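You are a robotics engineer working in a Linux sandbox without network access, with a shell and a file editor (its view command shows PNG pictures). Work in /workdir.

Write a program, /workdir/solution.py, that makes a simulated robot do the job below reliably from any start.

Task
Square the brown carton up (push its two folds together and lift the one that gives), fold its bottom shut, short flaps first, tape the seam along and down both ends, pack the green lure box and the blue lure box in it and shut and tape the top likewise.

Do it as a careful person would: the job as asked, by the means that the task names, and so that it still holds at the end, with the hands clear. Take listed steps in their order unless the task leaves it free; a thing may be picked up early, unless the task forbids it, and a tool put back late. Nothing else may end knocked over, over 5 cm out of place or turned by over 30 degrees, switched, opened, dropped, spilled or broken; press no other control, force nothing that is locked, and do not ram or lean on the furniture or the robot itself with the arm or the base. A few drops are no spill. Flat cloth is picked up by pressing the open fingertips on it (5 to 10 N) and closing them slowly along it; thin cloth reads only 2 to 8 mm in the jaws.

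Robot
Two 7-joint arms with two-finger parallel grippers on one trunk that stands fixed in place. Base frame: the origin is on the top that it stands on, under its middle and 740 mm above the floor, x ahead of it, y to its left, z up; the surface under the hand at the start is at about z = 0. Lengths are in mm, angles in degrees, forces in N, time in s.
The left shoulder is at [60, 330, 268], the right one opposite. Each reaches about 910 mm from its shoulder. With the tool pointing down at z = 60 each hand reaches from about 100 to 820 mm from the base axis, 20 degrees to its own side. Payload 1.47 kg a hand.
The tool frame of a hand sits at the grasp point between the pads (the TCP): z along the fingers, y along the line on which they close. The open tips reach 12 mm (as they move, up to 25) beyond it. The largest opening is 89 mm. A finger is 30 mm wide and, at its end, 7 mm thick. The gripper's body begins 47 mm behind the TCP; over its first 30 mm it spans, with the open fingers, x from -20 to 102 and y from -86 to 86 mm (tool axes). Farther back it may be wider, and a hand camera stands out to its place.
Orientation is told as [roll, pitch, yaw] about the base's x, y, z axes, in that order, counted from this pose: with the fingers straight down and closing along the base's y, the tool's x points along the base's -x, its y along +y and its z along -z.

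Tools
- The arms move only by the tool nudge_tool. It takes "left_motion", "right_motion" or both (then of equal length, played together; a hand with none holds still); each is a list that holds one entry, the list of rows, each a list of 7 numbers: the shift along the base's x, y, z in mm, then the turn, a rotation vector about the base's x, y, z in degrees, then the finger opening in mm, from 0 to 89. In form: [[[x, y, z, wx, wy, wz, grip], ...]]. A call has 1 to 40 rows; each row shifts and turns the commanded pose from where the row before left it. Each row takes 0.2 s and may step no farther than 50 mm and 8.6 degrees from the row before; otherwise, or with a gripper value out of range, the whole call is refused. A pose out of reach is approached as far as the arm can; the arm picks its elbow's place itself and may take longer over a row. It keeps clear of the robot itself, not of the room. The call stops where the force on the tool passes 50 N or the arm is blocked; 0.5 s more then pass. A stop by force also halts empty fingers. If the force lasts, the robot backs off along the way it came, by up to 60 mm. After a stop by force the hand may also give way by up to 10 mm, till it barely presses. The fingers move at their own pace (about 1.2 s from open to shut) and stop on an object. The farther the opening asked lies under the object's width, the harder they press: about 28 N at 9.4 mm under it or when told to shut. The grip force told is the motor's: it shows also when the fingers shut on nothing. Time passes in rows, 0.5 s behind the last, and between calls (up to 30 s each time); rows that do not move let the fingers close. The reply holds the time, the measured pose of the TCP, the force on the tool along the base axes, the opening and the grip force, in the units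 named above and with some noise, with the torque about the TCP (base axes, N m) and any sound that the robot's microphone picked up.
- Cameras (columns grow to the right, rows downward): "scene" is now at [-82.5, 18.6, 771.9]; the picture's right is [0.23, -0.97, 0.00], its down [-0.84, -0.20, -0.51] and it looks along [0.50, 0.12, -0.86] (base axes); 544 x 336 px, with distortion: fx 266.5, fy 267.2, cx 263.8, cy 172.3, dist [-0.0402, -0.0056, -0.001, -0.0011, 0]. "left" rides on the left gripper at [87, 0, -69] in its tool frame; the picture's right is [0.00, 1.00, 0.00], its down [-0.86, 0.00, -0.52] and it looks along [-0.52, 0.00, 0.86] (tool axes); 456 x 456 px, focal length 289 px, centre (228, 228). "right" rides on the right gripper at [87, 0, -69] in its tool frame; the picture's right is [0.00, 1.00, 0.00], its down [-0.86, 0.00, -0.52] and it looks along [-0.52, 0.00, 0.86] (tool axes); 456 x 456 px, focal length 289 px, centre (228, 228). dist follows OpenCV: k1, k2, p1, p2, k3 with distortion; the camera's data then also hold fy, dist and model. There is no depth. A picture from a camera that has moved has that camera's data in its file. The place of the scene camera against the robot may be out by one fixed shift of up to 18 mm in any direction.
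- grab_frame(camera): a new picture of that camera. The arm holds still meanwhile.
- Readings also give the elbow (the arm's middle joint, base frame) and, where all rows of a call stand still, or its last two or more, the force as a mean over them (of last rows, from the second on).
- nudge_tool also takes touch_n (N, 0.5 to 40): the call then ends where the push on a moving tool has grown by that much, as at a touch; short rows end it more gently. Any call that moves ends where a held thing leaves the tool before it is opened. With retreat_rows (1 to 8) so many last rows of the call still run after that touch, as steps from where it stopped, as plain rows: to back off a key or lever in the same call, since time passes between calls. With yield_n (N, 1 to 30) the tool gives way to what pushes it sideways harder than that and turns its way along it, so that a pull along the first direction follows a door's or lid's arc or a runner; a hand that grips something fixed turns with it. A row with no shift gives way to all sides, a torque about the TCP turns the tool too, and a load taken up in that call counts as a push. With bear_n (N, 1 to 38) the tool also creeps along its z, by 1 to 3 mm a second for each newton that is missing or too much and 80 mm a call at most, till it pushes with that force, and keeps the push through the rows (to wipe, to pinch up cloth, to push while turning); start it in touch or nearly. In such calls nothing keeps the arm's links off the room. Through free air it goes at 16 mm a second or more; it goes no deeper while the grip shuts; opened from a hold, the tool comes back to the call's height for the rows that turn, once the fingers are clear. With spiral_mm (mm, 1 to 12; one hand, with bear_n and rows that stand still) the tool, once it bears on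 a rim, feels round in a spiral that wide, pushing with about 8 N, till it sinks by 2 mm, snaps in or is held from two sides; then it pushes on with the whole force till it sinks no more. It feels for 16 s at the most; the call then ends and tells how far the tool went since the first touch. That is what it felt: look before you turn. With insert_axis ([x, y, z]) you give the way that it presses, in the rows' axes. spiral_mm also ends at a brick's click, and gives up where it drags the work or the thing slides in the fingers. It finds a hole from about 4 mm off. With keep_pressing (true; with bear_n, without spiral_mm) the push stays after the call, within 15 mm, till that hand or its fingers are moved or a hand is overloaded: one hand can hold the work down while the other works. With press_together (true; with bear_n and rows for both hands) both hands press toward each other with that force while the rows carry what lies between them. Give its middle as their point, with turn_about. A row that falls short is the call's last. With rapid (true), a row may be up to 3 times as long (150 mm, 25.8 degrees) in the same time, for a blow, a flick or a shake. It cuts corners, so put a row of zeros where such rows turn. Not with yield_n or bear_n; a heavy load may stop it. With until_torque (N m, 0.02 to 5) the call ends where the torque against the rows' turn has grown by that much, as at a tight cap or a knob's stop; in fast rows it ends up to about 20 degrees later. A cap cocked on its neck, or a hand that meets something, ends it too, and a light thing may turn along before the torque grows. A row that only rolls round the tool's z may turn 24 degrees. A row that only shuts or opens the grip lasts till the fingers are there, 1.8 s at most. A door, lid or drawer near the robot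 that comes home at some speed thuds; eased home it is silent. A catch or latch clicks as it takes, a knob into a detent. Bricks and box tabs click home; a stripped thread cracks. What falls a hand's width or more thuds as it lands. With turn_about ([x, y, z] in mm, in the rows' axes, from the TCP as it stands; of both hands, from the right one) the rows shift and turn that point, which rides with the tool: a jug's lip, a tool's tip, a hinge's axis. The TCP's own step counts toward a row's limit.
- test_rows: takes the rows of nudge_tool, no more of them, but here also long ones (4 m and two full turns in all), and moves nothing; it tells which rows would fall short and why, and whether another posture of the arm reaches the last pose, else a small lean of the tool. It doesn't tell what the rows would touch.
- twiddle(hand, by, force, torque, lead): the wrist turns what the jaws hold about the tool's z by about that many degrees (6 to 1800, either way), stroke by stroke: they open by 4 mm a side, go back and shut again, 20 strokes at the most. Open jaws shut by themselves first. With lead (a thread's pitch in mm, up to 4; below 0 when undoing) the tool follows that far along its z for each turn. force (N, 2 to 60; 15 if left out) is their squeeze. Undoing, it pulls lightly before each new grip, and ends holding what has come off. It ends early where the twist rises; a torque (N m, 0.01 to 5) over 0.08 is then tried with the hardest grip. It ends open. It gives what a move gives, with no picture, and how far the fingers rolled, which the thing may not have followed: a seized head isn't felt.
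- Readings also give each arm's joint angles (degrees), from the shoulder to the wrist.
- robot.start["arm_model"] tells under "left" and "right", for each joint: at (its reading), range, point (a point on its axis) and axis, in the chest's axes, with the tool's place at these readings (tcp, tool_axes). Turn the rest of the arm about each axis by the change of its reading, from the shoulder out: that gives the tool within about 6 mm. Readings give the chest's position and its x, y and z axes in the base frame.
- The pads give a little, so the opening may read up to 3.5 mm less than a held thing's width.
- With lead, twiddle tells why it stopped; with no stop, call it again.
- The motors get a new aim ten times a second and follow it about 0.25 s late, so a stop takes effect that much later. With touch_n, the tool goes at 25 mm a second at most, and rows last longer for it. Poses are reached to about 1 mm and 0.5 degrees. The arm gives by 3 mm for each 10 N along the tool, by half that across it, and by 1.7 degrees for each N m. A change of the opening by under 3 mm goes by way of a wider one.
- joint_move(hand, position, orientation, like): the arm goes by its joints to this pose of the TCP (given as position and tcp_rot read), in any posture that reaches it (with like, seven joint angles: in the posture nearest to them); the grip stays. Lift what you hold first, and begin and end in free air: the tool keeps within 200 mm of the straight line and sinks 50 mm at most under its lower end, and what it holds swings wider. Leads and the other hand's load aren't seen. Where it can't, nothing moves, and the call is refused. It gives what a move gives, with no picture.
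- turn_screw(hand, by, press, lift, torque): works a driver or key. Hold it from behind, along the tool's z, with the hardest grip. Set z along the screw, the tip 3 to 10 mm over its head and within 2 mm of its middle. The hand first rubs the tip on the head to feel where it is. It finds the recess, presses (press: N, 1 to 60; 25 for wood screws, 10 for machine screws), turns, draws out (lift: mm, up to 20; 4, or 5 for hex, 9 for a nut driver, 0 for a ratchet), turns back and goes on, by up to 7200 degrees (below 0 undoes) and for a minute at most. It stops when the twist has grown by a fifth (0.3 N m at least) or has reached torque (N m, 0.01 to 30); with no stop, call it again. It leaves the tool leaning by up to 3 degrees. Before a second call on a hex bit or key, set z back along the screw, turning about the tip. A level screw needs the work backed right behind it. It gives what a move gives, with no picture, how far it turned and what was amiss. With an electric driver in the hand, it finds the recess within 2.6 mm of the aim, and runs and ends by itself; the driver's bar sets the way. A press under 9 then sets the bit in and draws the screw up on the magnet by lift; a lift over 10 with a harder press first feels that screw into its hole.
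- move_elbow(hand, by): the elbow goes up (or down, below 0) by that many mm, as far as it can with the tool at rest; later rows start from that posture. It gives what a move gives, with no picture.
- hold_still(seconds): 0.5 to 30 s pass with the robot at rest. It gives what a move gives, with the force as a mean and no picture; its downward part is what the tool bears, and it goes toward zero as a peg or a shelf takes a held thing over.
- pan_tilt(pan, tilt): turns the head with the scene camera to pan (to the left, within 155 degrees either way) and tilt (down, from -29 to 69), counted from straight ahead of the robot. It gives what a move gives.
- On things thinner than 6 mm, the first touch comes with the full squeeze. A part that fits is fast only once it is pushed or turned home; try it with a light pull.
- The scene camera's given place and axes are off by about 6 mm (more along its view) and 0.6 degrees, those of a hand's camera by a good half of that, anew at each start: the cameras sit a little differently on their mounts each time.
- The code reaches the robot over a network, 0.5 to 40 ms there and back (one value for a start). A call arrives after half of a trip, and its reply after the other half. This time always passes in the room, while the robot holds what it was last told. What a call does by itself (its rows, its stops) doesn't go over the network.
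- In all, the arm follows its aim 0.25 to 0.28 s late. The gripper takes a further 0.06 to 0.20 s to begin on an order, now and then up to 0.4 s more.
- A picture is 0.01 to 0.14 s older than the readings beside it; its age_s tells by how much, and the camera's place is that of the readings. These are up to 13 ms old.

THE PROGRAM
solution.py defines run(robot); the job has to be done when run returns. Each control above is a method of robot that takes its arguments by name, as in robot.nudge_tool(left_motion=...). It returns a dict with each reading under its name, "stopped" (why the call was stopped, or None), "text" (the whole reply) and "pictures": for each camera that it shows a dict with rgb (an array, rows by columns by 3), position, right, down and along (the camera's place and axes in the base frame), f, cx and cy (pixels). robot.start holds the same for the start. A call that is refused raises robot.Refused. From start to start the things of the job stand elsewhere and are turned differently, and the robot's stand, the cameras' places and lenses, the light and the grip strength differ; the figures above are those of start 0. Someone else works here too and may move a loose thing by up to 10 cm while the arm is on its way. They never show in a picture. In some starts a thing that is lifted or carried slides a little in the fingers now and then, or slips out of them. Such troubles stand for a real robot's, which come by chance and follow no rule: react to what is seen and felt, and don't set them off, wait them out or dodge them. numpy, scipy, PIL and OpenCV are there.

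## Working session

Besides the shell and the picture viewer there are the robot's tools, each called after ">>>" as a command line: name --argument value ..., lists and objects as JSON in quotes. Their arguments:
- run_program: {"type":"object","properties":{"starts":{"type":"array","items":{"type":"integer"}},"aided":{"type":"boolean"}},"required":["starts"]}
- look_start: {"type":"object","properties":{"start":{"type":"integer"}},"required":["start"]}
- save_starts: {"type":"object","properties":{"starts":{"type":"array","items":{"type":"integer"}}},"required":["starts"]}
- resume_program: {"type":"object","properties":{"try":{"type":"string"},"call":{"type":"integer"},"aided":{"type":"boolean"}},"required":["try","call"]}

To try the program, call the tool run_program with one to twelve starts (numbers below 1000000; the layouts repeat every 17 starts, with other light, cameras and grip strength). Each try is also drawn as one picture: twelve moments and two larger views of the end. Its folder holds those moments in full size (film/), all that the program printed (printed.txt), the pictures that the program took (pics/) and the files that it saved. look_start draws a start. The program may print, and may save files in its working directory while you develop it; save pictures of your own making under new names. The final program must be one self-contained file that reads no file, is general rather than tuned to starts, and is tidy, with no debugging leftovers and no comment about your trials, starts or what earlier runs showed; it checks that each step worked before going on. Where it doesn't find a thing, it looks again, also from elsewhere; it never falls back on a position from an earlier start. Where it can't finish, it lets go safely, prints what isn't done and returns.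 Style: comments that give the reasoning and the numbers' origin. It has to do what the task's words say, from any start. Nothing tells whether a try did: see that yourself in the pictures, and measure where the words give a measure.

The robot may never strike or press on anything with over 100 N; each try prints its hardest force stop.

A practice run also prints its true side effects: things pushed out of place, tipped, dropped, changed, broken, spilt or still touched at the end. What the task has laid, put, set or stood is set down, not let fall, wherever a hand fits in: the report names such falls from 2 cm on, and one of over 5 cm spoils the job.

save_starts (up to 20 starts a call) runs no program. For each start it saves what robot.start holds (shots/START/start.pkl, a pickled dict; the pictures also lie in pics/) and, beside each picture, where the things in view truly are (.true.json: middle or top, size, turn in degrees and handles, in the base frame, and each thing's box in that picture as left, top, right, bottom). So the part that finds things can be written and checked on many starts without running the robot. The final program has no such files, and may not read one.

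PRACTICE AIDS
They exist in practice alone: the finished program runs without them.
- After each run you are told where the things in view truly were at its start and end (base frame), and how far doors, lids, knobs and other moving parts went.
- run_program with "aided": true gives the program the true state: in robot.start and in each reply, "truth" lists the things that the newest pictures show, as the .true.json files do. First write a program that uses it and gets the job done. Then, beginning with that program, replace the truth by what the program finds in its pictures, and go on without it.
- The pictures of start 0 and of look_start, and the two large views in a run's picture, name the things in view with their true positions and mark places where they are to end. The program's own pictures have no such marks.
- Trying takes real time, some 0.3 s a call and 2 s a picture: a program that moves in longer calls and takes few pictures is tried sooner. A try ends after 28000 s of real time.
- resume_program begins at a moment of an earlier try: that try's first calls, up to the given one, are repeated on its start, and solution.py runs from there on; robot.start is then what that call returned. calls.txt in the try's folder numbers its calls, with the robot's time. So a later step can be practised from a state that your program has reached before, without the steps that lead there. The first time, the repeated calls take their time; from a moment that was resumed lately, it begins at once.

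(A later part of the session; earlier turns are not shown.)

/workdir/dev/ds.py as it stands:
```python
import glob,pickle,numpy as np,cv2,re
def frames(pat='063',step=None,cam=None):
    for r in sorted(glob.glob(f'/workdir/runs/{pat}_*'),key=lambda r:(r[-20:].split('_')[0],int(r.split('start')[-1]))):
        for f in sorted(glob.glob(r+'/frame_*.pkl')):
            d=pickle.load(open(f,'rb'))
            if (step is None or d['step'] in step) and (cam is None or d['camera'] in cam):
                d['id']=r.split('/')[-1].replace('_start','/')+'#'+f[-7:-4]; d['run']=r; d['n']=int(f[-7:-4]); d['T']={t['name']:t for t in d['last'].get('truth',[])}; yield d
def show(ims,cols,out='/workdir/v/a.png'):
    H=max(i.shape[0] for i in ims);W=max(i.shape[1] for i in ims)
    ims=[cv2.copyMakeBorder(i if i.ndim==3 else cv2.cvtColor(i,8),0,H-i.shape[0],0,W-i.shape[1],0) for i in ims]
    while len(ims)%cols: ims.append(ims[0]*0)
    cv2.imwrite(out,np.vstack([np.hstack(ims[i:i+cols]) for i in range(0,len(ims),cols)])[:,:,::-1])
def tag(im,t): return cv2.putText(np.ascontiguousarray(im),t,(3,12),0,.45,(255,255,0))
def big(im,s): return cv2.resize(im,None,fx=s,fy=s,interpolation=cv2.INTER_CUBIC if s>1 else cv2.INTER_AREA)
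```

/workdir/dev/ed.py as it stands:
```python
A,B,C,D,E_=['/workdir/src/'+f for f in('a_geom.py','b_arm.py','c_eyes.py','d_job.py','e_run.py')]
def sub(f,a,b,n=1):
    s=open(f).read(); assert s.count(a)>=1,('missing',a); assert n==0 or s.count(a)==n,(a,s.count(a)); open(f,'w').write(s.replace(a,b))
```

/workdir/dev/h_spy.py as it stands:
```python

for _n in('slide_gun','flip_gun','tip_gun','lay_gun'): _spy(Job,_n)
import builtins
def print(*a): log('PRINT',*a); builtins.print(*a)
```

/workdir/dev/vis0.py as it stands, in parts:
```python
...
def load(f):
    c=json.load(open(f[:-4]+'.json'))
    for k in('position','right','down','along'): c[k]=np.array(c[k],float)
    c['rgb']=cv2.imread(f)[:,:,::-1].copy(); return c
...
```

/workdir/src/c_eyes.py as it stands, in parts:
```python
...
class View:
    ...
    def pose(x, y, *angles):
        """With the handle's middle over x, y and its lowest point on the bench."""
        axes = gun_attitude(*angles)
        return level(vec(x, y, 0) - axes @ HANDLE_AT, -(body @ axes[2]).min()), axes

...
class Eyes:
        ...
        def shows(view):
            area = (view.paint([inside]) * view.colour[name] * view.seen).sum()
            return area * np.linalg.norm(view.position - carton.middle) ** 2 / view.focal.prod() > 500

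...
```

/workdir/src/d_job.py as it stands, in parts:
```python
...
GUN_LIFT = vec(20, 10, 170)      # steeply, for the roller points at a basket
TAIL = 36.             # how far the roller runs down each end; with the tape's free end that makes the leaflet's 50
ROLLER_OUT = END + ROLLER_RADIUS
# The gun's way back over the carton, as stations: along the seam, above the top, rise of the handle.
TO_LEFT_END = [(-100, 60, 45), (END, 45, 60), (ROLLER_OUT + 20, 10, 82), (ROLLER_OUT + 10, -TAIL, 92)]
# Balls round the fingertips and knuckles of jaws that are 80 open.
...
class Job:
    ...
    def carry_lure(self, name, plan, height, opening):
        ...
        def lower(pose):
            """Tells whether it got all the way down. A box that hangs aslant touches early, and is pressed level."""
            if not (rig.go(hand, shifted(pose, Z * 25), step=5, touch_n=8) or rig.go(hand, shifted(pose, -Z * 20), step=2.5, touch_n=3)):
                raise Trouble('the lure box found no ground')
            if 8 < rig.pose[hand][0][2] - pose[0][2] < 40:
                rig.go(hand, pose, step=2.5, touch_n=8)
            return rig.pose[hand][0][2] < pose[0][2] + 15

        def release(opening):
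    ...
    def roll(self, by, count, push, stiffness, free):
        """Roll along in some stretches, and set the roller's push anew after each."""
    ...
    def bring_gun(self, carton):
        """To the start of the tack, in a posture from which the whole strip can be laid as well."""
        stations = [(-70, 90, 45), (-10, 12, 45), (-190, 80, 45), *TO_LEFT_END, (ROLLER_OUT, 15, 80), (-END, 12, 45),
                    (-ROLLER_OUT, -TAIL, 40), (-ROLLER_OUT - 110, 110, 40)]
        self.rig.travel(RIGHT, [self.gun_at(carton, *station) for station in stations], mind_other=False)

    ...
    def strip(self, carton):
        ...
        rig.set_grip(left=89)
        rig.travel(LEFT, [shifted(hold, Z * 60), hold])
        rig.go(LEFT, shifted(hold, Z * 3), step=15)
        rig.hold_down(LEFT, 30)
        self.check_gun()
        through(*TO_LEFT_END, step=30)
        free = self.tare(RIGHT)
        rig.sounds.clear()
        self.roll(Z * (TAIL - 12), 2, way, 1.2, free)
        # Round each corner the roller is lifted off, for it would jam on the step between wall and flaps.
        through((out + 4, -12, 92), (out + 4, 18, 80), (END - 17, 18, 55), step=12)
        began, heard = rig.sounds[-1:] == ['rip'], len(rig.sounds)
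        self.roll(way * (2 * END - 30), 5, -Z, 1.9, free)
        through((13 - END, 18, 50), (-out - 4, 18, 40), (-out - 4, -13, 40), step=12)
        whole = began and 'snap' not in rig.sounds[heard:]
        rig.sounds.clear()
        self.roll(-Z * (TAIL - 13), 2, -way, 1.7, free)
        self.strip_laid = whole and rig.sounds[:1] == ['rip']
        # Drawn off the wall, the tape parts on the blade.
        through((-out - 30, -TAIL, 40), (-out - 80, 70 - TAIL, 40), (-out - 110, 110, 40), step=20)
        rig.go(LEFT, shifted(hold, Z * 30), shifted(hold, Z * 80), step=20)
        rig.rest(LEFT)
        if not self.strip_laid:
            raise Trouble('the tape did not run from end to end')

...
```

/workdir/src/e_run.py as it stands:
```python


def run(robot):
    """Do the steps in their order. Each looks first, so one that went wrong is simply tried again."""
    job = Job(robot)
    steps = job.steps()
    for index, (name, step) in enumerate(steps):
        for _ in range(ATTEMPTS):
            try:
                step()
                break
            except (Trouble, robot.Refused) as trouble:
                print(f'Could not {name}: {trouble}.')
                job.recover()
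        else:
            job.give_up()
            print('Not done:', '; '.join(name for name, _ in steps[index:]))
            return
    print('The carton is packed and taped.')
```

View /workdir/v/a.png

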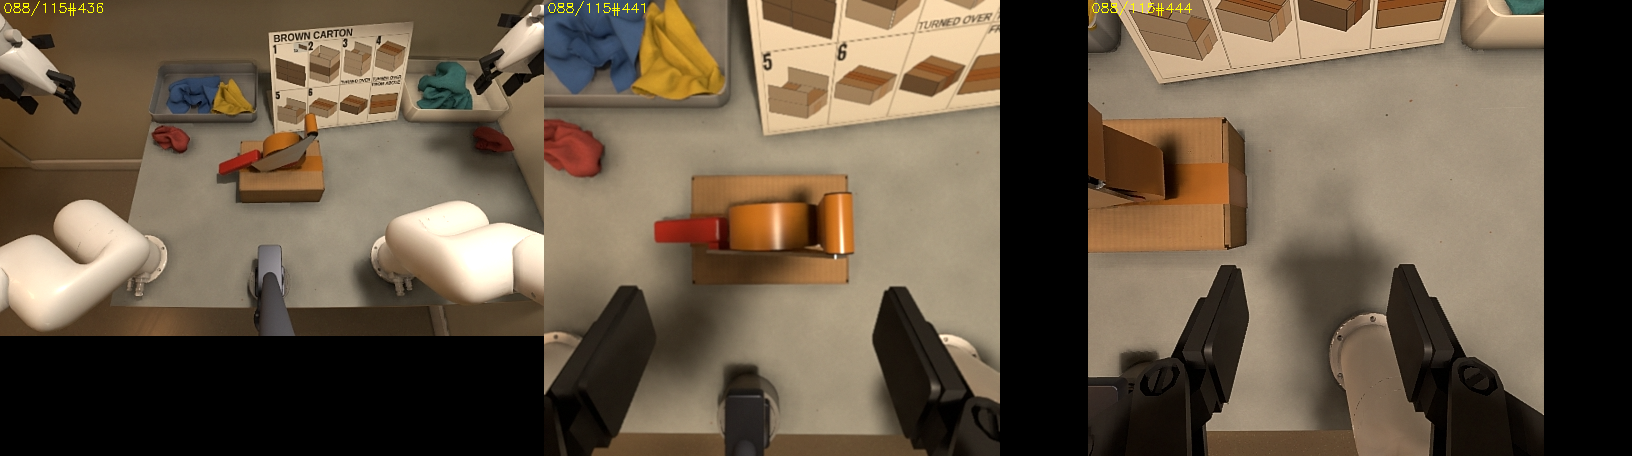

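```bash
cd /workdir/dev; cat h_tails.py h_noleaf.py tails.py; grep -l "" ../runs/*/tail* 2>/dev/null | sed 's/.*runs.//; s/_.*//' | sort | uniq -c
```

```text
def _look(job,hand,place,side,lean):
    axes=upright(side,lean)
    job.rig.travel(hand,[(place-axes@vec(87,0,-69),axes)]); job.rig.call('grab_frame',camera=hand); job.rig.rest(hand)
def after(job,i):
    try:
        if i==0 and LEAF:
            for y in(-250,-80): _look(job,RIGHT,vec(420,y,290),-X,22)
        if i in(6,11):
            c=job.eyes.standing(HALF_OPEN if i==6 else HALF_SHUT,SHUT)
            for h in HANDS: _look(job,h,c.at(0,SIDE[h]*(END+170),c.top+110),c.along*SIDE[h],15)
    except Trouble as t: log('look failed',t)
LEAF=True
LEAF=False
from vt import *
import sys
pat=sys.argv[1]; ims=[]
for d in frames(pat,step=(6,11),cam=['left','right']):
    f=d['T'].get('brown carton'); p=d['pic']
    if not f or abs(p['along'][1])<.6 or len(d['load']['right']): continue
    waist=HALF_OPEN if f['centre'][2]>100 else HALF_SHUT
    m,yaw,sk=true_standing(d,waist); c=Carton(m,heading(yaw),waist); side=SIDE[d['camera']]
    v=View(p); 
    g=np.array([[c.at(a,side*END,c.top-z) for a in np.arange(-45,46,1.)] for z in np.arange(-10,92,1.)])
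    px=(v.project(g)*2-.5).astype(np.float32)
    im=cv2.remap(p['rgb'],px,None,cv2.INTER_LINEAR).astype(float); im=np.clip(im*200/np.percentile(im[20:,:,0],95),0,255).astype(np.uint8)
    im=big(im,1.4)
    for z in range(0,91,10): im[int((z+10)*1.4):int((z+10)*1.4)+1,:14 if z==50 else 6]=(0,255,255)
    ims.append(tag(im,d['id'][4:].split('#')[0]+d['camera'][0].upper()+('b' if waist>100 else 't')))
show(ims,8)
```

```bash
cd /workdir/dev; grep -n "TAIL" ../src/*.py; cat > /tmp/e7.py <<'EOF'
from ed import *
sub(D,'''TAIL = 36.             # how far the roller runs down each end; with the tape's free end that makes the leaflet's 50
''','''# How far down the ends the roller runs. With the tape's free end that makes a good 50, as the leaflet asks.
LEFT_TAIL, RIGHT_TAIL = 50., 40.
''')
sub(D,"(ROLLER_OUT + 10, -TAIL, 92)]","(ROLLER_OUT + 10, -LEFT_TAIL, 92)]")
sub(D,"self.roll(Z * (TAIL - 12), 2, way","self.roll(Z * (LEFT_TAIL - 12), 3, way")
sub(D,"-Z * (TAIL - 13)","-Z * (RIGHT_TAIL - 13)")
sub(D,"(-out - 30, -TAIL, 40), (-out - 80, 70 - TAIL, 40)","(-out - 30, -RIGHT_TAIL, 40), (-out - 80, 70 - RIGHT_TAIL, 40)")
sub(D,"(-ROLLER_OUT, -TAIL, 40)","(-ROLLER_OUT, -RIGHT_TAIL, 40)")
EOF
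PYTHONPATH=. python3 /tmp/e7.py;  ./b 0 99 0 h_spy.py h_tails.py h_noleaf.py
```

```text
../src/d_job.py:20:TAIL = 36.             # how far the roller runs down each end; with the tape's free end that makes the leaflet's 50
../src/d_job.py:23:TO_LEFT_END = [(-100, 60, 45), (END, 45, 60), (ROLLER_OUT + 20, 10, 82), (ROLLER_OUT + 10, -TAIL, 92)]
../src/d_job.py:776:                    (-ROLLER_OUT, -TAIL, 40), (-ROLLER_OUT - 110, 110, 40)]
../src/d_job.py:826:        self.roll(Z * (TAIL - 12), 2, way, 1.2, free)
../src/d_job.py:834:        self.roll(-Z * (TAIL - 13), 2, -way, 1.7, free)
../src/d_job.py:837:        through((-out - 30, -TAIL, 40), (-out - 80, 70 - TAIL, 40), (-out - 110, 110, 40), step=20)
ok
```

>>> run_program --starts '[112,122,124,125,126,127,128,129]' --aided true

```text
start 112: the program ran to its end; ended at 898 s after 514 calls; force stops 0; side effects: none; picture: runs/095_start112/film.png
truly, at the start (base frame, mm): green lure box middle [239.0, 184.0, 16.0], turned 12.0 degrees; brown carton inside top [93.0, -15.0, 79.0], turned -86.0 degrees; blue lure box middle [215.0, 334.0, 16.0], turned 152.0 degrees; carton leaflet middle [584.0, -113.0, 133.0], turned -91.0 degrees; red tape gun middle [187.0, -471.0, 29.0], turned 7.0 degrees; teal t-shirt middle [626.0, -530.0, 39.0]; shirt basket middle [622.0, -526.0, 35.0], turned -90.0 degrees; brown carton back top flap middle [221.0, -156.0, 11.0], turned to 0.0 degrees (shut 90.0, open 0.0); red sock middle [420.0, -620.0, 24.0]; brown carton back wall middle [140.0, -162.0, 11.0], turned to 178.0 degrees (shut 90.0, open 0.0)
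truly, at the end (base frame, mm): brown carton middle [377.0, -31.0, 45.0], turned -90.0 degrees; red sock middle [437.0, 413.0, 22.0]; red tape gun middle [191.0, -472.0, 29.0], turned 7.0 degrees; red sock middle [420.0, -620.0, 24.0]; teal t-shirt middle [626.0, -530.0, 39.0]; shirt basket middle [622.0, -526.0, 35.0], turned -90.0 degrees
truly, parts that move: brown carton back top flap turns from 90 (shut) to 0 (open) degrees: 0 at the start, -0.1 to 90.3 on the way, 90 at the end; brown carton back wall turns from 90 (shut) to 0 (open) degrees: 178 at the start, 49.7 to 178 on the way, 90.9 at the end; brown carton front top flap turns from 90 (shut) to 0 (open) degrees: 0 at the start, -1 to 90.3 on the way, 90 at the end; brown carton left top flap turns from 90 (shut) to 0 (open) degrees: 0 at the start, 0 to 96 on the way, 89.7 at the end; brown carton right top flap turns from 90 (shut) to 0 (open) degrees: -0 at the start, -0 to 93.7 on the way, 89.7 at the end; brown carton left wall turns from 90 (shut) to 0 (open) degrees: 2 at the start, 2 to 130.3 on the way, 89.1 at the end; brown carton right wall turns from 90 (shut) to 0 (open) degrees: 2 at the start, 2 to 130.3 on the way, 89.1 at the end; brown carton back bottom flap turns from 90 (shut) to 0 (open) degrees: 0 at the start, 0 to 90.3 on the way, 90 at the end
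Could not pack the green lure box: the fingers landed on something beside the green lure box.
The carton is packed and taped.

start 122: the program ran to its end; ended at 904 s after 518 calls; force stops 0; side effects: none; picture: runs/095_start122/film.png
truly, at the start (base frame, mm): green lure box middle [201.0, 44.0, 16.0], turned -157.0 degrees; brown carton inside top [87.0, -141.0, 79.0], turned -102.0 degrees; blue lure box middle [188.0, 212.0, 16.0], turned 109.0 degrees; carton leaflet middle [549.0, -221.0, 133.0], turned -93.0 degrees; brown carton back top flap middle [171.0, -312.0, 11.0], turned to 0.0 degrees (shut 90.0, open 0.0); red tape gun middle [239.0, -555.0, 29.0], turned 17.0 degrees; yellow wiping cloth middle [581.0, 126.0, 22.0]; brown carton front top flap middle [202.0, -165.0, 2.0], turned to 0.0 degrees (shut 90.0, open 0.0); brown carton left top flap middle [206.0, -130.0, 8.0], turned to 0.0 degrees (shut 90.0, open 0.0); brown carton back wall middle [92.0, -295.0, 11.0], turned to 178.0 degrees (shut 90.0, open 0.0); washing basket middle [622.0, 214.0, 25.0], turned -90.0 degrees; teal t-shirt middle [626.0, -630.0, 39.0]; red sock middle [437.0, 313.0, 22.0]; shirt basket middle [622.0, -626.0, 35.0], turned -90.0 degrees; blue wiping cloth middle [624.0, 268.0, 21.0]; brown carton left wall middle [130.0, -114.0, 8.0], turned to 2.0 degrees (shut 90.0, open 0.0)
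truly, at the end (base frame, mm): brown carton middle [378.0, -31.0, 45.0], turned -90.0 degrees; red tape gun middle [237.0, -554.0, 29.0], turned 16.0 degrees; red sock middle [437.0, 313.0, 22.0]; red sock middle [420.0, -720.0, 24.0]; carton leaflet middle [550.0, -221.0, 133.0], turned -93.0 degrees; teal t-shirt middle [626.0, -630.0, 39.0]
truly, parts that move: brown carton back top flap turns from 90 (shut) to 0 (open) degrees: 0 at the start, -0.4 to 90.3 on the way, 90 at the end; brown carton front top flap turns from 90 (shut) to 0 (open) degrees: 0 at the start, -2.1 to 90.3 on the way, 90 at the end; brown carton left top flap turns from 90 (shut) to 0 (open) degrees: 0 at the start, 0 to 95.7 on the way, 89.7 at the end; brown carton back wall turns from 90 (shut) to 0 (open) degrees: 178 at the start, 49.5 to 178 on the way, 91.1 at the end; brown carton left wall turns from 90 (shut) to 0 (open) degrees: 2 at the start, 2 to 130.5 on the way, 88.9 at the end; brown carton left bottom flap turns from 90 (shut) to 0 (open) degrees: 0 at the start, -6 to 146.1 on the way, 89.7 at the end; brown carton front bottom flap turns from 90 (shut) to 0 (open) degrees: 0 at the start, 0 to 90.3 on the way, 90 at the end; brown carton back bottom flap turns from 90 (shut) to 0 (open) degrees: 0 at the start, -0.5 to 90.3 on the way, 90 at the end
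The carton is packed and taped.

start 124: the program ran to its end; ended at 799 s after 442 calls; force stops 0; side effects: none; picture: runs/095_start124/film.png
truly, at the start (base frame, mm): green lure box middle [280.0, 98.0, 16.0], turned 86.0 degrees; brown carton inside top [87.0, -77.0, 79.0], turned -90.0 degrees; blue lure box middle [240.0, 286.0, 16.0], turned -128.0 degrees; carton leaflet middle [620.0, -151.0, 133.0], turned -90.0 degrees; red sock middle [437.0, 363.0, 22.0]; yellow wiping cloth middle [581.0, 176.0, 22.0]; brown carton front top flap middle [206.0, -77.0, 2.0], turned to 0.0 degrees (shut 90.0, open 0.0); brown carton left top flap middle [202.0, -42.0, 8.0], turned to 0.0 degrees (shut 90.0, open 0.0); brown carton back top flap middle [206.0, -227.0, 11.0], turned to 0.0 degrees (shut 90.0, open 0.0); washing basket middle [622.0, 264.0, 25.0], turned -90.0 degrees; blue wiping cloth middle [623.0, 319.0, 21.0]; brown carton left wall middle [125.0, -42.0, 8.0], turned to 2.0 degrees (shut 90.0, open 0.0); brown carton back wall middle [125.0, -227.0, 11.0], turned to 178.0 degrees (shut 90.0, open 0.0)
truly, at the end (base frame, mm): brown carton middle [376.0, -31.0, 45.0], turned -89.0 degrees; red sock middle [437.0, 363.0, 22.0]; red tape gun middle [177.0, -486.0, 29.0], turned 9.0 degrees; red sock middle [421.0, -670.0, 24.0]; teal t-shirt middle [626.0, -579.0, 39.0]; shirt basket middle [622.0, -576.0, 35.0], turned -90.0 degrees
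truly, parts that move: brown carton front top flap turns from 90 (shut) to 0 (open) degrees: 0 at the start, -2.5 to 90.3 on the way, 90 at the end; brown carton left top flap turns from 90 (shut) to 0 (open) degrees: 0 at the start, 0 to 96.3 on the way, 89.7 at the end; brown carton back top flap turns from 90 (shut) to 0 (open) degrees: 0 at the start, 0 to 90.3 on the way, 90 at the end; brown carton left wall turns from 90 (shut) to 0 (open) degrees: 2 at the start, 2 to 131 on the way, 89.8 at the end; brown carton back wall turns from 90 (shut) to 0 (open) degrees: 178 at the start, 49 to 178 on the way, 90.2 at the end; brown carton right top flap turns from 90 (shut) to 0 (open) degrees: -0 at the start, -0 to 93.9 on the way, 89.7 at the end; brown carton left bottom flap turns from 90 (shut) to 0 (open) degrees: 0 at the start, -6 to 146.1 on the way, 89.7 at the end; brown carton front bottom flap turns from 90 (shut) to 0 (open) degrees: 0 at the start, 0 to 90.3 on the way, 90 at the end
The carton is packed and taped.

start 125: the program ran to its end; ended at 806 s after 460 calls; force stops 0; side effects: none; picture: runs/095_start125/film.png
truly, at the start (base frame, mm): brown carton middle [231.0, -86.0, 2.0], turned -88.0 degrees; green lure box middle [229.0, 78.0, 16.0], turned -177.0 degrees; brown carton inside top [194.0, -87.0, 79.0], turned -88.0 degrees; blue lure box middle [218.0, 293.0, 16.0], turned -147.0 degrees; carton leaflet middle [576.0, -156.0, 133.0], turned -81.0 degrees; brown carton left top flap middle [307.0, -47.0, 8.0], turned to 0.0 degrees (shut 90.0, open 0.0); brown carton front top flap middle [312.0, -82.0, 2.0], turned to 0.0 degrees (shut 90.0, open 0.0); brown carton back top flap middle [318.0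, -232.0, 11.0], turned to 0.0 degrees (shut 90.0, open 0.0); brown carton left wall middle [229.0, -51.0, 8.0], turned to 2.0 degrees (shut 90.0, open 0.0); brown carton back wall middle [237.0, -235.0, 11.0], turned to 178.0 degrees (shut 90.0, open 0.0); red sock middle [437.0, 363.0, 22.0]; brown carton left bottom flap middle [152.0, -54.0, 8.0], turned to 0.0 degrees (shut 90.0, open 0.0); yellow wiping cloth middle [581.0, 176.0, 22.0]; brown carton front bottom flap middle [149.0, -89.0, 2.0], turned to 0.0 degrees (shut 90.0, open 0.0); brown carton back bottom flap middle [156.0, -239.0, 11.0], turned to 0.0 degrees (shut 90.0, open 0.0); washing basket middle [622.0, 264.0, 25.0], turned -90.0 degrees
truly, at the end (base frame, mm): brown carton middle [378.0, -27.0, 45.0], turned -90.0 degrees; red tape gun middle [183.0, -489.0, 29.0], turned -13.0 degrees; red sock middle [437.0, 363.0, 22.0]; red sock middle [421.0, -670.0, 24.0]; teal t-shirt middle [626.0, -579.0, 39.0]; shirt basket middle [622.0, -576.0, 35.0], turned -90.0 degrees
truly, parts that move: brown carton left top flap turns from 90 (shut) to 0 (open) degrees: 0 at the start, 0 to 95.8 on the way, 89.7 at the end; brown carton front top flap turns from 90 (shut) to 0 (open) degrees: 0 at the start, -2.3 to 90.3 on the way, 90 at the end; brown carton back top flap turns from 90 (shut) to 0 (open) degrees: 0 at the start, 0 to 90.3 on the way, 90 at the end; brown carton left wall turns from 90 (shut) to 0 (open) degrees: 2 at the start, 2 to 130.4 on the way, 89.1 at the end; brown carton back wall turns from 90 (shut) to 0 (open) degrees: 178 at the start, 49.6 to 178 on the way, 90.9 at the end; brown carton left bottom flap turns from 90 (shut) to 0 (open) degrees: 0 at the start, -6.2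 to 146 on the way, 89.7 at the end; brown carton front bottom flap turns from 90 (shut) to 0 (open) degrees: 0 at the start, 0 to 90.3 on the way, 90 at the end; brown carton back bottom flap turns from 90 (shut) to 0 (open) degrees: 0 at the start, -1.3 to 90.3 on the way, 90 at the end
The carton is packed and taped.

start 126: the program ran to its end; ended at 1059 s after 611 calls; force stops 0; side effects: none; picture: runs/095_start126/film.png
truly, at the start (base frame, mm): green lure box middle [192.0, 120.0, 16.0], turned 162.0 degrees; brown carton inside top [113.0, -149.0, 79.0], turned -72.0 degrees; blue lure box middle [249.0, 267.0, 16.0], turned 92.0 degrees; carton leaflet middle [596.0, -173.0, 133.0], turned -96.0 degrees; yellow wiping cloth middle [581.0, 176.0, 22.0]; red sock middle [437.0, 363.0, 22.0]; brown carton back top flap middle [272.0, -254.0, 11.0], turned to 0.0 degrees (shut 90.0, open 0.0); washing basket middle [622.0, 264.0, 25.0], turned -90.0 degrees; blue wiping cloth middle [623.0, 319.0, 21.0]; red tape gun middle [275.0, -505.0, 29.0], turned 17.0 degrees; brown carton back wall middle [195.0, -280.0, 11.0], turned to 178.0 degrees (shut 90.0, open 0.0); brown carton front top flap middle [225.0, -112.0, 2.0], turned to 0.0 degrees (shut 90.0, open 0.0); teal t-shirt middle [626.0, -579.0, 39.0]; brown carton left top flap middle [210.0, -80.0, 8.0], turned to 0.0 degrees (shut 90.0, open 0.0); shirt basket middle [622.0, -576.0, 35.0], turned -90.0 degrees; brown carton back bottom flap middle [118.0, -305.0, 11.0], turned to 0.0 degrees (shut 90.0, open 0.0)
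truly, at the end (base frame, mm): brown carton middle [376.0, -30.0, 45.0], turned -90.0 degrees; red tape gun middle [281.0, -507.0, 29.0], turned 14.0 degrees; red sock middle [437.0, 363.0, 22.0]; red sock middle [421.0, -670.0, 24.0]; teal t-shirt middle [626.0, -579.0, 39.0]; shirt basket middle [622.0, -576.0, 35.0], turned -90.0 degrees
truly, parts that move: brown carton back top flap turns from 90 (shut) to 0 (open) degrees: 0 at the start, 0 to 90.3 on the way, 90 at the end; brown carton back wall turns from 90 (shut) to 0 (open) degrees: 178 at the start, 48.8 to 178 on the way, 90.2 at the end; brown carton front top flap turns from 90 (shut) to 0 (open) degrees: 0 at the start, -1.4 to 90.3 on the way, 90 at the end; brown carton left top flap turns from 90 (shut) to 0 (open) degrees: 0 at the start, 0 to 95 on the way, 89.7 at the end; brown carton back bottom flap turns from 90 (shut) to 0 (open) degrees: 0 at the start, -1.2 to 90.3 on the way, 90 at the end; brown carton left wall turns from 90 (shut) to 0 (open) degrees: 2 at the start, 2 to 131.2 on the way, 89.8 at the end; brown carton front bottom flap turns from 90 (shut) to 0 (open) degrees: 0 at the start, 0 to 90.3 on the way, 90 at the end; brown carton left bottom flap turns from 90 (shut) to 0 (open) degrees: 0 at the start, -6.1 to 145.7 on the way, 89.7 at the end
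Could not slide the carton into place and set the head camera: what the left hand held has slipped out.
Could not pack the green lure box: the fingers landed on something beside the green lure box.
Could not pack the blue lure box: the lure box has landed on something.
Could not tape the top: the tape gun has slid in the fingers.
Could not tape the top: stopped in row 8 (right hand): the held thing left the tool; the commanded pose is now the measured one.
The carton is packed and taped.

start 127: the program ran to its end; ended at 849 s after 486 calls; force stops 0; side effects: none; picture: runs/095_start127/film.png
truly, at the start (base frame, mm): green lure box middle [312.0, 116.0, 16.0], turned -176.0 degrees; brown carton inside top [133.0, -132.0, 79.0], turned -69.0 degrees; blue lure box middle [295.0, 238.0, 16.0], turned -19.0 degrees; carton leaflet middle [617.0, -185.0, 133.0], turned -91.0 degrees; brown carton back top flap middle [297.0, -230.0, 11.0], turned to 0.0 degrees (shut 90.0, open 0.0); brown carton back wall middle [220.0, -259.0, 11.0], turned to 178.0 degrees (shut 90.0, open 0.0); brown carton front top flap middle [244.0, -90.0, 2.0], turned to 0.0 degrees (shut 90.0, open 0.0); yellow wiping cloth middle [581.0, 176.0, 22.0]; brown carton left top flap middle [228.0, -58.0, 8.0], turned to 0.0 degrees (shut 90.0, open 0.0); brown carton back bottom flap middle [144.0, -288.0, 11.0], turned to 0.0 degrees (shut 90.0, open 0.0); red sock middle [437.0, 363.0, 22.0]; brown carton left wall middle [155.0, -86.0, 8.0], turned to 2.0 degrees (shut 90.0, open 0.0); washing basket middle [622.0, 264.0, 25.0], turned -90.0 degrees; red tape gun middle [175.0, -487.0, 29.0], turned -9.0 degrees; brown carton front bottom flap middle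 [91.0, -147.0, 2.0], turned to 0.0 degrees (shut 90.0, open 0.0); blue wiping cloth middle [623.0, 319.0, 21.0]
truly, at the end (base frame, mm): brown carton middle [378.0, -29.0, 45.0], turned -89.0 degrees; red tape gun middle [177.0, -490.0, 29.0], turned -9.0 degrees; red sock middle [437.0, 363.0, 22.0]; red sock middle [421.0, -670.0, 24.0]; teal t-shirt middle [626.0, -579.0, 39.0]; shirt basket middle [622.0, -576.0, 35.0], turned -90.0 degrees
truly, parts that move: brown carton back top flap turns from 90 (shut) to 0 (open) degrees: 0 at the start, 0 to 90.3 on the way, 90 at the end; brown carton back wall turns from 90 (shut) to 0 (open) degrees: 178 at the start, 49.7 to 178 on the way, 90.4 at the end; brown carton front top flap turns from 90 (shut) to 0 (open) degrees: 0 at the start, -2.4 to 90.3 on the way, 90 at the end; brown carton left top flap turns from 90 (shut) to 0 (open) degrees: 0 at the start, 0 to 96.3 on the way, 89.7 at the end; brown carton back bottom flap turns from 90 (shut) to 0 (open) degrees: 0 at the start, -1.1 to 90.3 on the way, 90 at the end; brown carton left wall turns from 90 (shut) to 0 (open) degrees: 2 at the start, 2 to 130.3 on the way, 89.6 at the end; brown carton front bottom flap turns from 90 (shut) to 0 (open) degrees: 0 at the start, 0 to 90.3 on the way, 90 at the end; brown carton left bottom flap turns from 90 (shut) to 0 (open) degrees: 0 at the start, -5.9 to 146.9 on the way, 89.7 at the end
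The carton is packed and taped.

start 128: the program ran to its end; ended at 822 s after 462 calls; force stops 0; side effects: none; picture: runs/095_start128/film.png
truly, at the start (base frame, mm): green lure box middle [262.0, 151.0, 16.0], turned 1.0 degrees; brown carton inside top [112.0, -154.0, 79.0], turned -100.0 degrees; blue lure box middle [255.0, 330.0, 16.0], turned -124.0 degrees; carton leaflet middle [574.0, -167.0, 133.0], turned -93.0 degrees; brown carton left top flap middle [231.0, -140.0, 8.0], turned to 0.0 degrees (shut 90.0, open 0.0); brown carton front top flap middle [228.0, -175.0, 2.0], turned to 0.0 degrees (shut 90.0, open 0.0); yellow wiping cloth middle [581.0, 176.0, 22.0]; brown carton back top flap middle [202.0, -323.0, 11.0], turned to 0.0 degrees (shut 90.0, open 0.0); red sock middle [437.0, 363.0, 22.0]; brown carton left wall middle [154.0, -126.0, 8.0], turned to 2.0 degrees (shut 90.0, open 0.0); washing basket middle [622.0, 264.0, 25.0], turned -90.0 degrees; brown carton back wall middle [122.0, -308.0, 11.0], turned to 178.0 degrees (shut 90.0, open 0.0); blue wiping cloth middle [623.0, 319.0, 21.0]; red tape gun middle [195.0, -517.0, 29.0], turned -6.0 degrees; brown carton left bottom flap middle [78.0, -112.0, 8.0], turned to 0.0 degrees (shut 90.0, open 0.0)
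truly, at the end (base frame, mm): brown carton middle [379.0, -30.0, 45.0], turned -89.0 degrees; red tape gun middle [194.0, -517.0, 29.0], turned -6.0 degrees; red sock middle [437.0, 363.0, 22.0]; red sock middle [421.0, -670.0, 24.0]; teal t-shirt middle [626.0, -579.0, 39.0]; shirt basket middle [622.0, -576.0, 35.0], turned -90.0 degrees
truly, parts that move: brown carton left top flap turns from 90 (shut) to 0 (open) degrees: 0 at the start, 0 to 95.6 on the way, 89.7 at the end; brown carton front top flap turns from 90 (shut) to 0 (open) degrees: 0 at the start, -2.5 to 90.3 on the way, 90 at the end; brown carton back top flap turns from 90 (shut) to 0 (open) degrees: 0 at the start, -0.2 to 90.3 on the way, 90 at the end; brown carton left wall turns from 90 (shut) to 0 (open) degrees: 2 at the start, 2 to 130.3 on the way, 89.7 at the end; brown carton back wall turns from 90 (shut) to 0 (open) degrees: 178 at the start, 49.7 to 178 on the way, 90.3 at the end; brown carton left bottom flap turns from 90 (shut) to 0 (open) degrees: 0 at the start, -5.9 to 146.3 on the way, 89.7 at the end; brown carton front bottom flap turns from 90 (shut) to 0 (open) degrees: 0 at the start, 0 to 90.3 on the way, 90 at the end; brown carton back bottom flap turns from 90 (shut) to 0 (open) degrees: 0 at the start, -0.9 to 90.3 on the way, 90 at the end
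The carton is packed and taped.

start 129: the program ran to its end; ended at 829 s after 476 calls; force stops 0; side effects: none; picture: runs/095_start129/film.png
truly, at the start (base frame, mm): green lure box middle [239.0, 184.0, 16.0], turned 12.0 degrees; brown carton inside top [93.0, -15.0, 79.0], turned -86.0 degrees; blue lure box middle [215.0, 334.0, 16.0], turned 152.0 degrees; carton leaflet middle [584.0, -113.0, 133.0], turned -91.0 degrees; teal t-shirt middle [626.0, -530.0, 39.0]; shirt basket middle [622.0, -526.0, 35.0], turned -90.0 degrees; red sock middle [420.0, -620.0, 24.0]; red tape gun middle [187.0, -471.0, 29.0], turned 7.0 degrees; brown carton back top flap middle [221.0, -156.0, 11.0], turned to 0.0 degrees (shut 90.0, open 0.0)
truly, at the end (base frame, mm): brown carton middle [376.0, -29.0, 45.0], turned -89.0 degrees; red sock middle [437.0, 413.0, 22.0]; red tape gun middle [191.0, -468.0, 29.0], turned 9.0 degrees; red sock middle [420.0, -620.0, 24.0]; teal t-shirt middle [626.0, -530.0, 39.0]; shirt basket middle [622.0, -526.0, 35.0], turned -90.0 degrees
truly, parts that move: brown carton back top flap turns from 90 (shut) to 0 (open) degrees: 0 at the start, -0.1 to 90.3 on the way, 90 at the end; brown carton back wall turns from 90 (shut) to 0 (open) degrees: 178 at the start, 48.9 to 178 on the way, 90.6 at the end; brown carton back bottom flap turns from 90 (shut) to 0 (open) degrees: 0 at the start, -1.3 to 90.3 on the way, 90 at the end; brown carton front top flap turns from 90 (shut) to 0 (open) degrees: 0 at the start, -1.3 to 90.3 on the way, 90 at the end; brown carton left top flap turns from 90 (shut) to 0 (open) degrees: 0 at the start, 0 to 95.3 on the way, 89.7 at the end; brown carton left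 wall turns from 90 (shut) to 0 (open) degrees: 2 at the start, 2 to 131.1 on the way, 89.4 at the end; brown carton front bottom flap turns from 90 (shut) to 0 (open) degrees: 0 at the start, 0 to 90.3 on the way, 90 at the end; brown carton left bottom flap turns from 90 (shut) to 0 (open) degrees: 0 at the start, -5.9 to 146.2 on the way, 89.7 at the end
The carton is packed and taped.
```

```bash
cd /workdir/dev; python3 tails.py 095; n=$(grep -n "TROUBLE the lure box has landed" ../runs/095_start126/log.txt | head -1 | cut -d: -f1); sed -n "$((n-14)),$((n+12))p" ../runs/095_start126/log.txt | sed 's/brown@[^ ]* //; s/redt@[^ ]*//; s/[a-z]*f:[0-9.]* //g' | cut -c1-130
```

```text
#370 664s joint R [330  97 366] F[ 0.4  0.3 -0.2] w79.9 q[ 47   1  25  99 -35  81  -3]   
#371 666s joint R [258 264 156] F[-0.5 -0.3 -0.3] w79.9 q[ 31  53  65  78 -48  77   4]   
#372 666s pic right blue@[249,267,16]y92t0 bw:90.2 green@[301,-30,24]y120t0 lbf:89.8
   > lure_below right ([250.2 270.2  16. ] y86.0)
#373 668s nudge R [253 272  81] F[-0.7  0.7  1. ] w79.9   
#374 670s nudge R [251 270  36] F[-0.2  0.1  0.3] w79.9 {'touch_n': 6}  
#375 672s nudge R [250 270  37] F[-0.1 -0.3  0. ] w48.6 g27   
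#376 672s pic right blue@[250,267,16]y86t0 bw:90.2 green@[301,-30,24]y120t0 lbf:89.8
   > lure_centred right True
#377 674s nudge R [266 264 227] F[-0.4 -0.6 -0.6] w49.1 g20   
#378 677s nudge R [304 -44 268] F[-0.2 -0.4  0.4] w48.6 g26   
#379 684s nudge R [303 -43 101] F[ 0.2  0.4 -1.6] w48.6 g27 {'touch_n': 8}  
#380 686s nudge R [305 -44  92] F[ 0.5 -0.2  0.7] w48.6 g26 {'touch_n': 3} STOP row 6 (right hand): the force on the tool changed 
#381 687s nudge R [305 -44  91] F[-0.6 -1.   2.2] w48.6 g27 {'touch_n': 8} STOP row 3 (right hand): the force on the tool changed 
TROUBLE the lure box has landed on something ["('pack the blue lure box', lambda: self.pack('blue')), ('fol", 'hand = self.carry_l
#382 687s pic scene blue@[306,-47,56]y119t1 bw:90.2 green@[301,-29,24]y120t0 rbf:89.8
PRINT Could not pack the blue lure box: the lure box has landed on something.
#383 692s nudge R [266 269 225] F[-0.6 -0.6 -0.7] w48.6 g27   
#384 699s nudge R [251 269  58] F[ 0.2  0.2 -1.2] w48.6 g27 {'touch_n': 8}  
#385 701s nudge R [251 270  53] F[ 0.2 -0.6  0.1] w48.6 g26 {'touch_n': 3} STOP row 4 (right hand): the force on the tool changed 
#386 702s nudge R [251 270  52] F[ 0.2 -0.4  0.7] w48.6 g26 {'touch_n': 8} STOP row 4 (right hand): the force on the tool changed 
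#387 704s nudge R [251 270  52] F[-0.2 -0.3 -0.4] w75.3   
#388 706s nudge R [250 269 243] F[-0.1 -0.3 -0.4] w75.3   
#389 707s nudge R [249 271 296] F[ 0.  -1.2 -1.5] w75.3   
#390 710s joint R [268 -54 291] F[ 1.   0.3 -0.4] w75.3 q[ 33 -14  23 119  -5  88  14]   
#391 712s joint R [ 345 -478  345] F[ 0.7 -0.3  0. ] w75.3 q[ 14 -38 -29 126 -16  86  -8]   
===== 9 pack the blue lure box call 391
```

View /workdir/v/a.png

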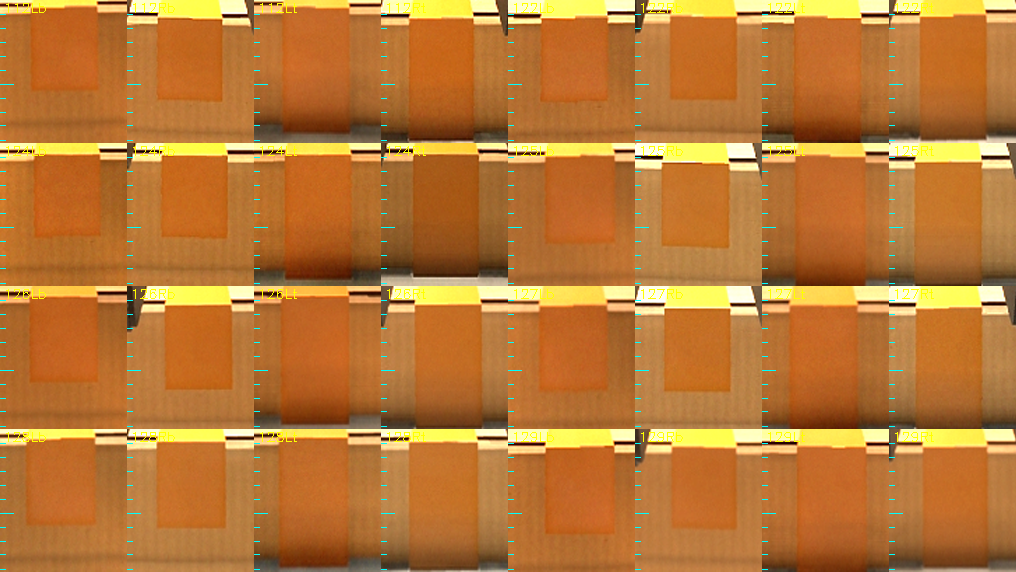

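```bash
cd /workdir/dev; cat > t10.py <<'EOF'
from ds import *
import glob,pickle
ims=[]
for f in sorted(glob.glob('/workdir/runs/0[5-8]*/frame_01[0-9].pkl'))[::-1]:
    d=pickle.load(open(f,'rb'))
    if d['camera']=='right' and d['pic']['along'][0]>.7 and abs(d['pic']['position'][0]-420)<10:
        ims.append(big(d['pic']['rgb'],1.7))
        if len(ims)==2: break
show(ims,2)
EOF
python3 t10.py
```

```text
(no output)
```

View /workdir/v/a.png

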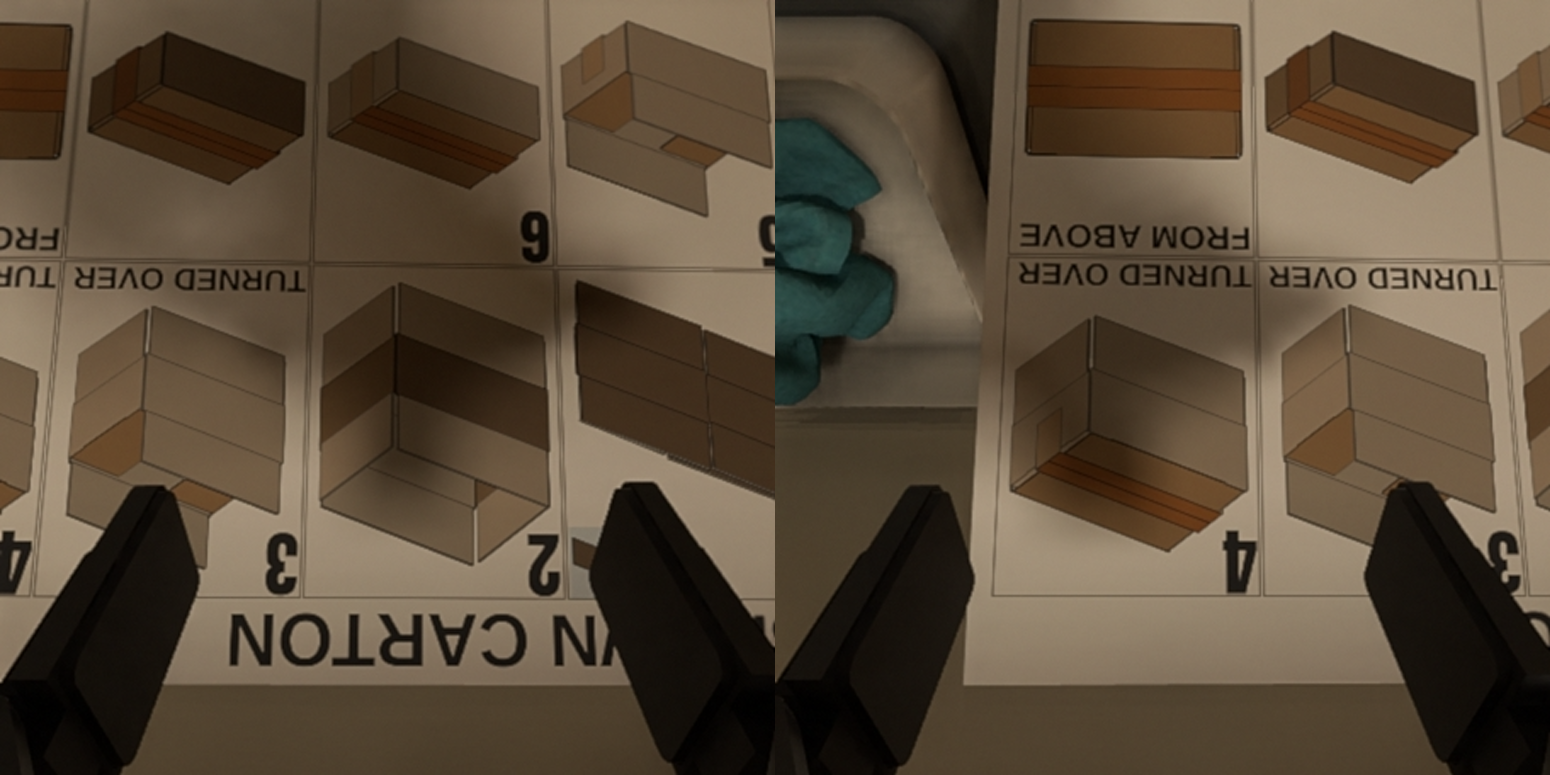

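```bash
cd /workdir/dev; cat > /tmp/e8.py <<'EOF'
from ed import *
sub(D,'''as the leaflet asks.
LEFT_TAIL, RIGHT_TAIL = 50., 40.''','''as the leaflet shows.
LEFT_TAIL, RIGHT_TAIL = 46., 36.''')
sub(D,"            return rig.pose[hand][0][2] < pose[0][2] + 15\n","            return rig.pose[hand][0][2] < pose[0][2] + 18      # it cannot have slid farther in the pads\n")
EOF
PYTHONPATH=. python3 /tmp/e8.py; cd ..; cat src/a_geom.py src/b_arm.py src/c_eyes.py src/d_job.py src/e_run.py > solution.py; python3 -m py_compile solution.py && echo ok; cp -r src src_096
```

```text
ok
```

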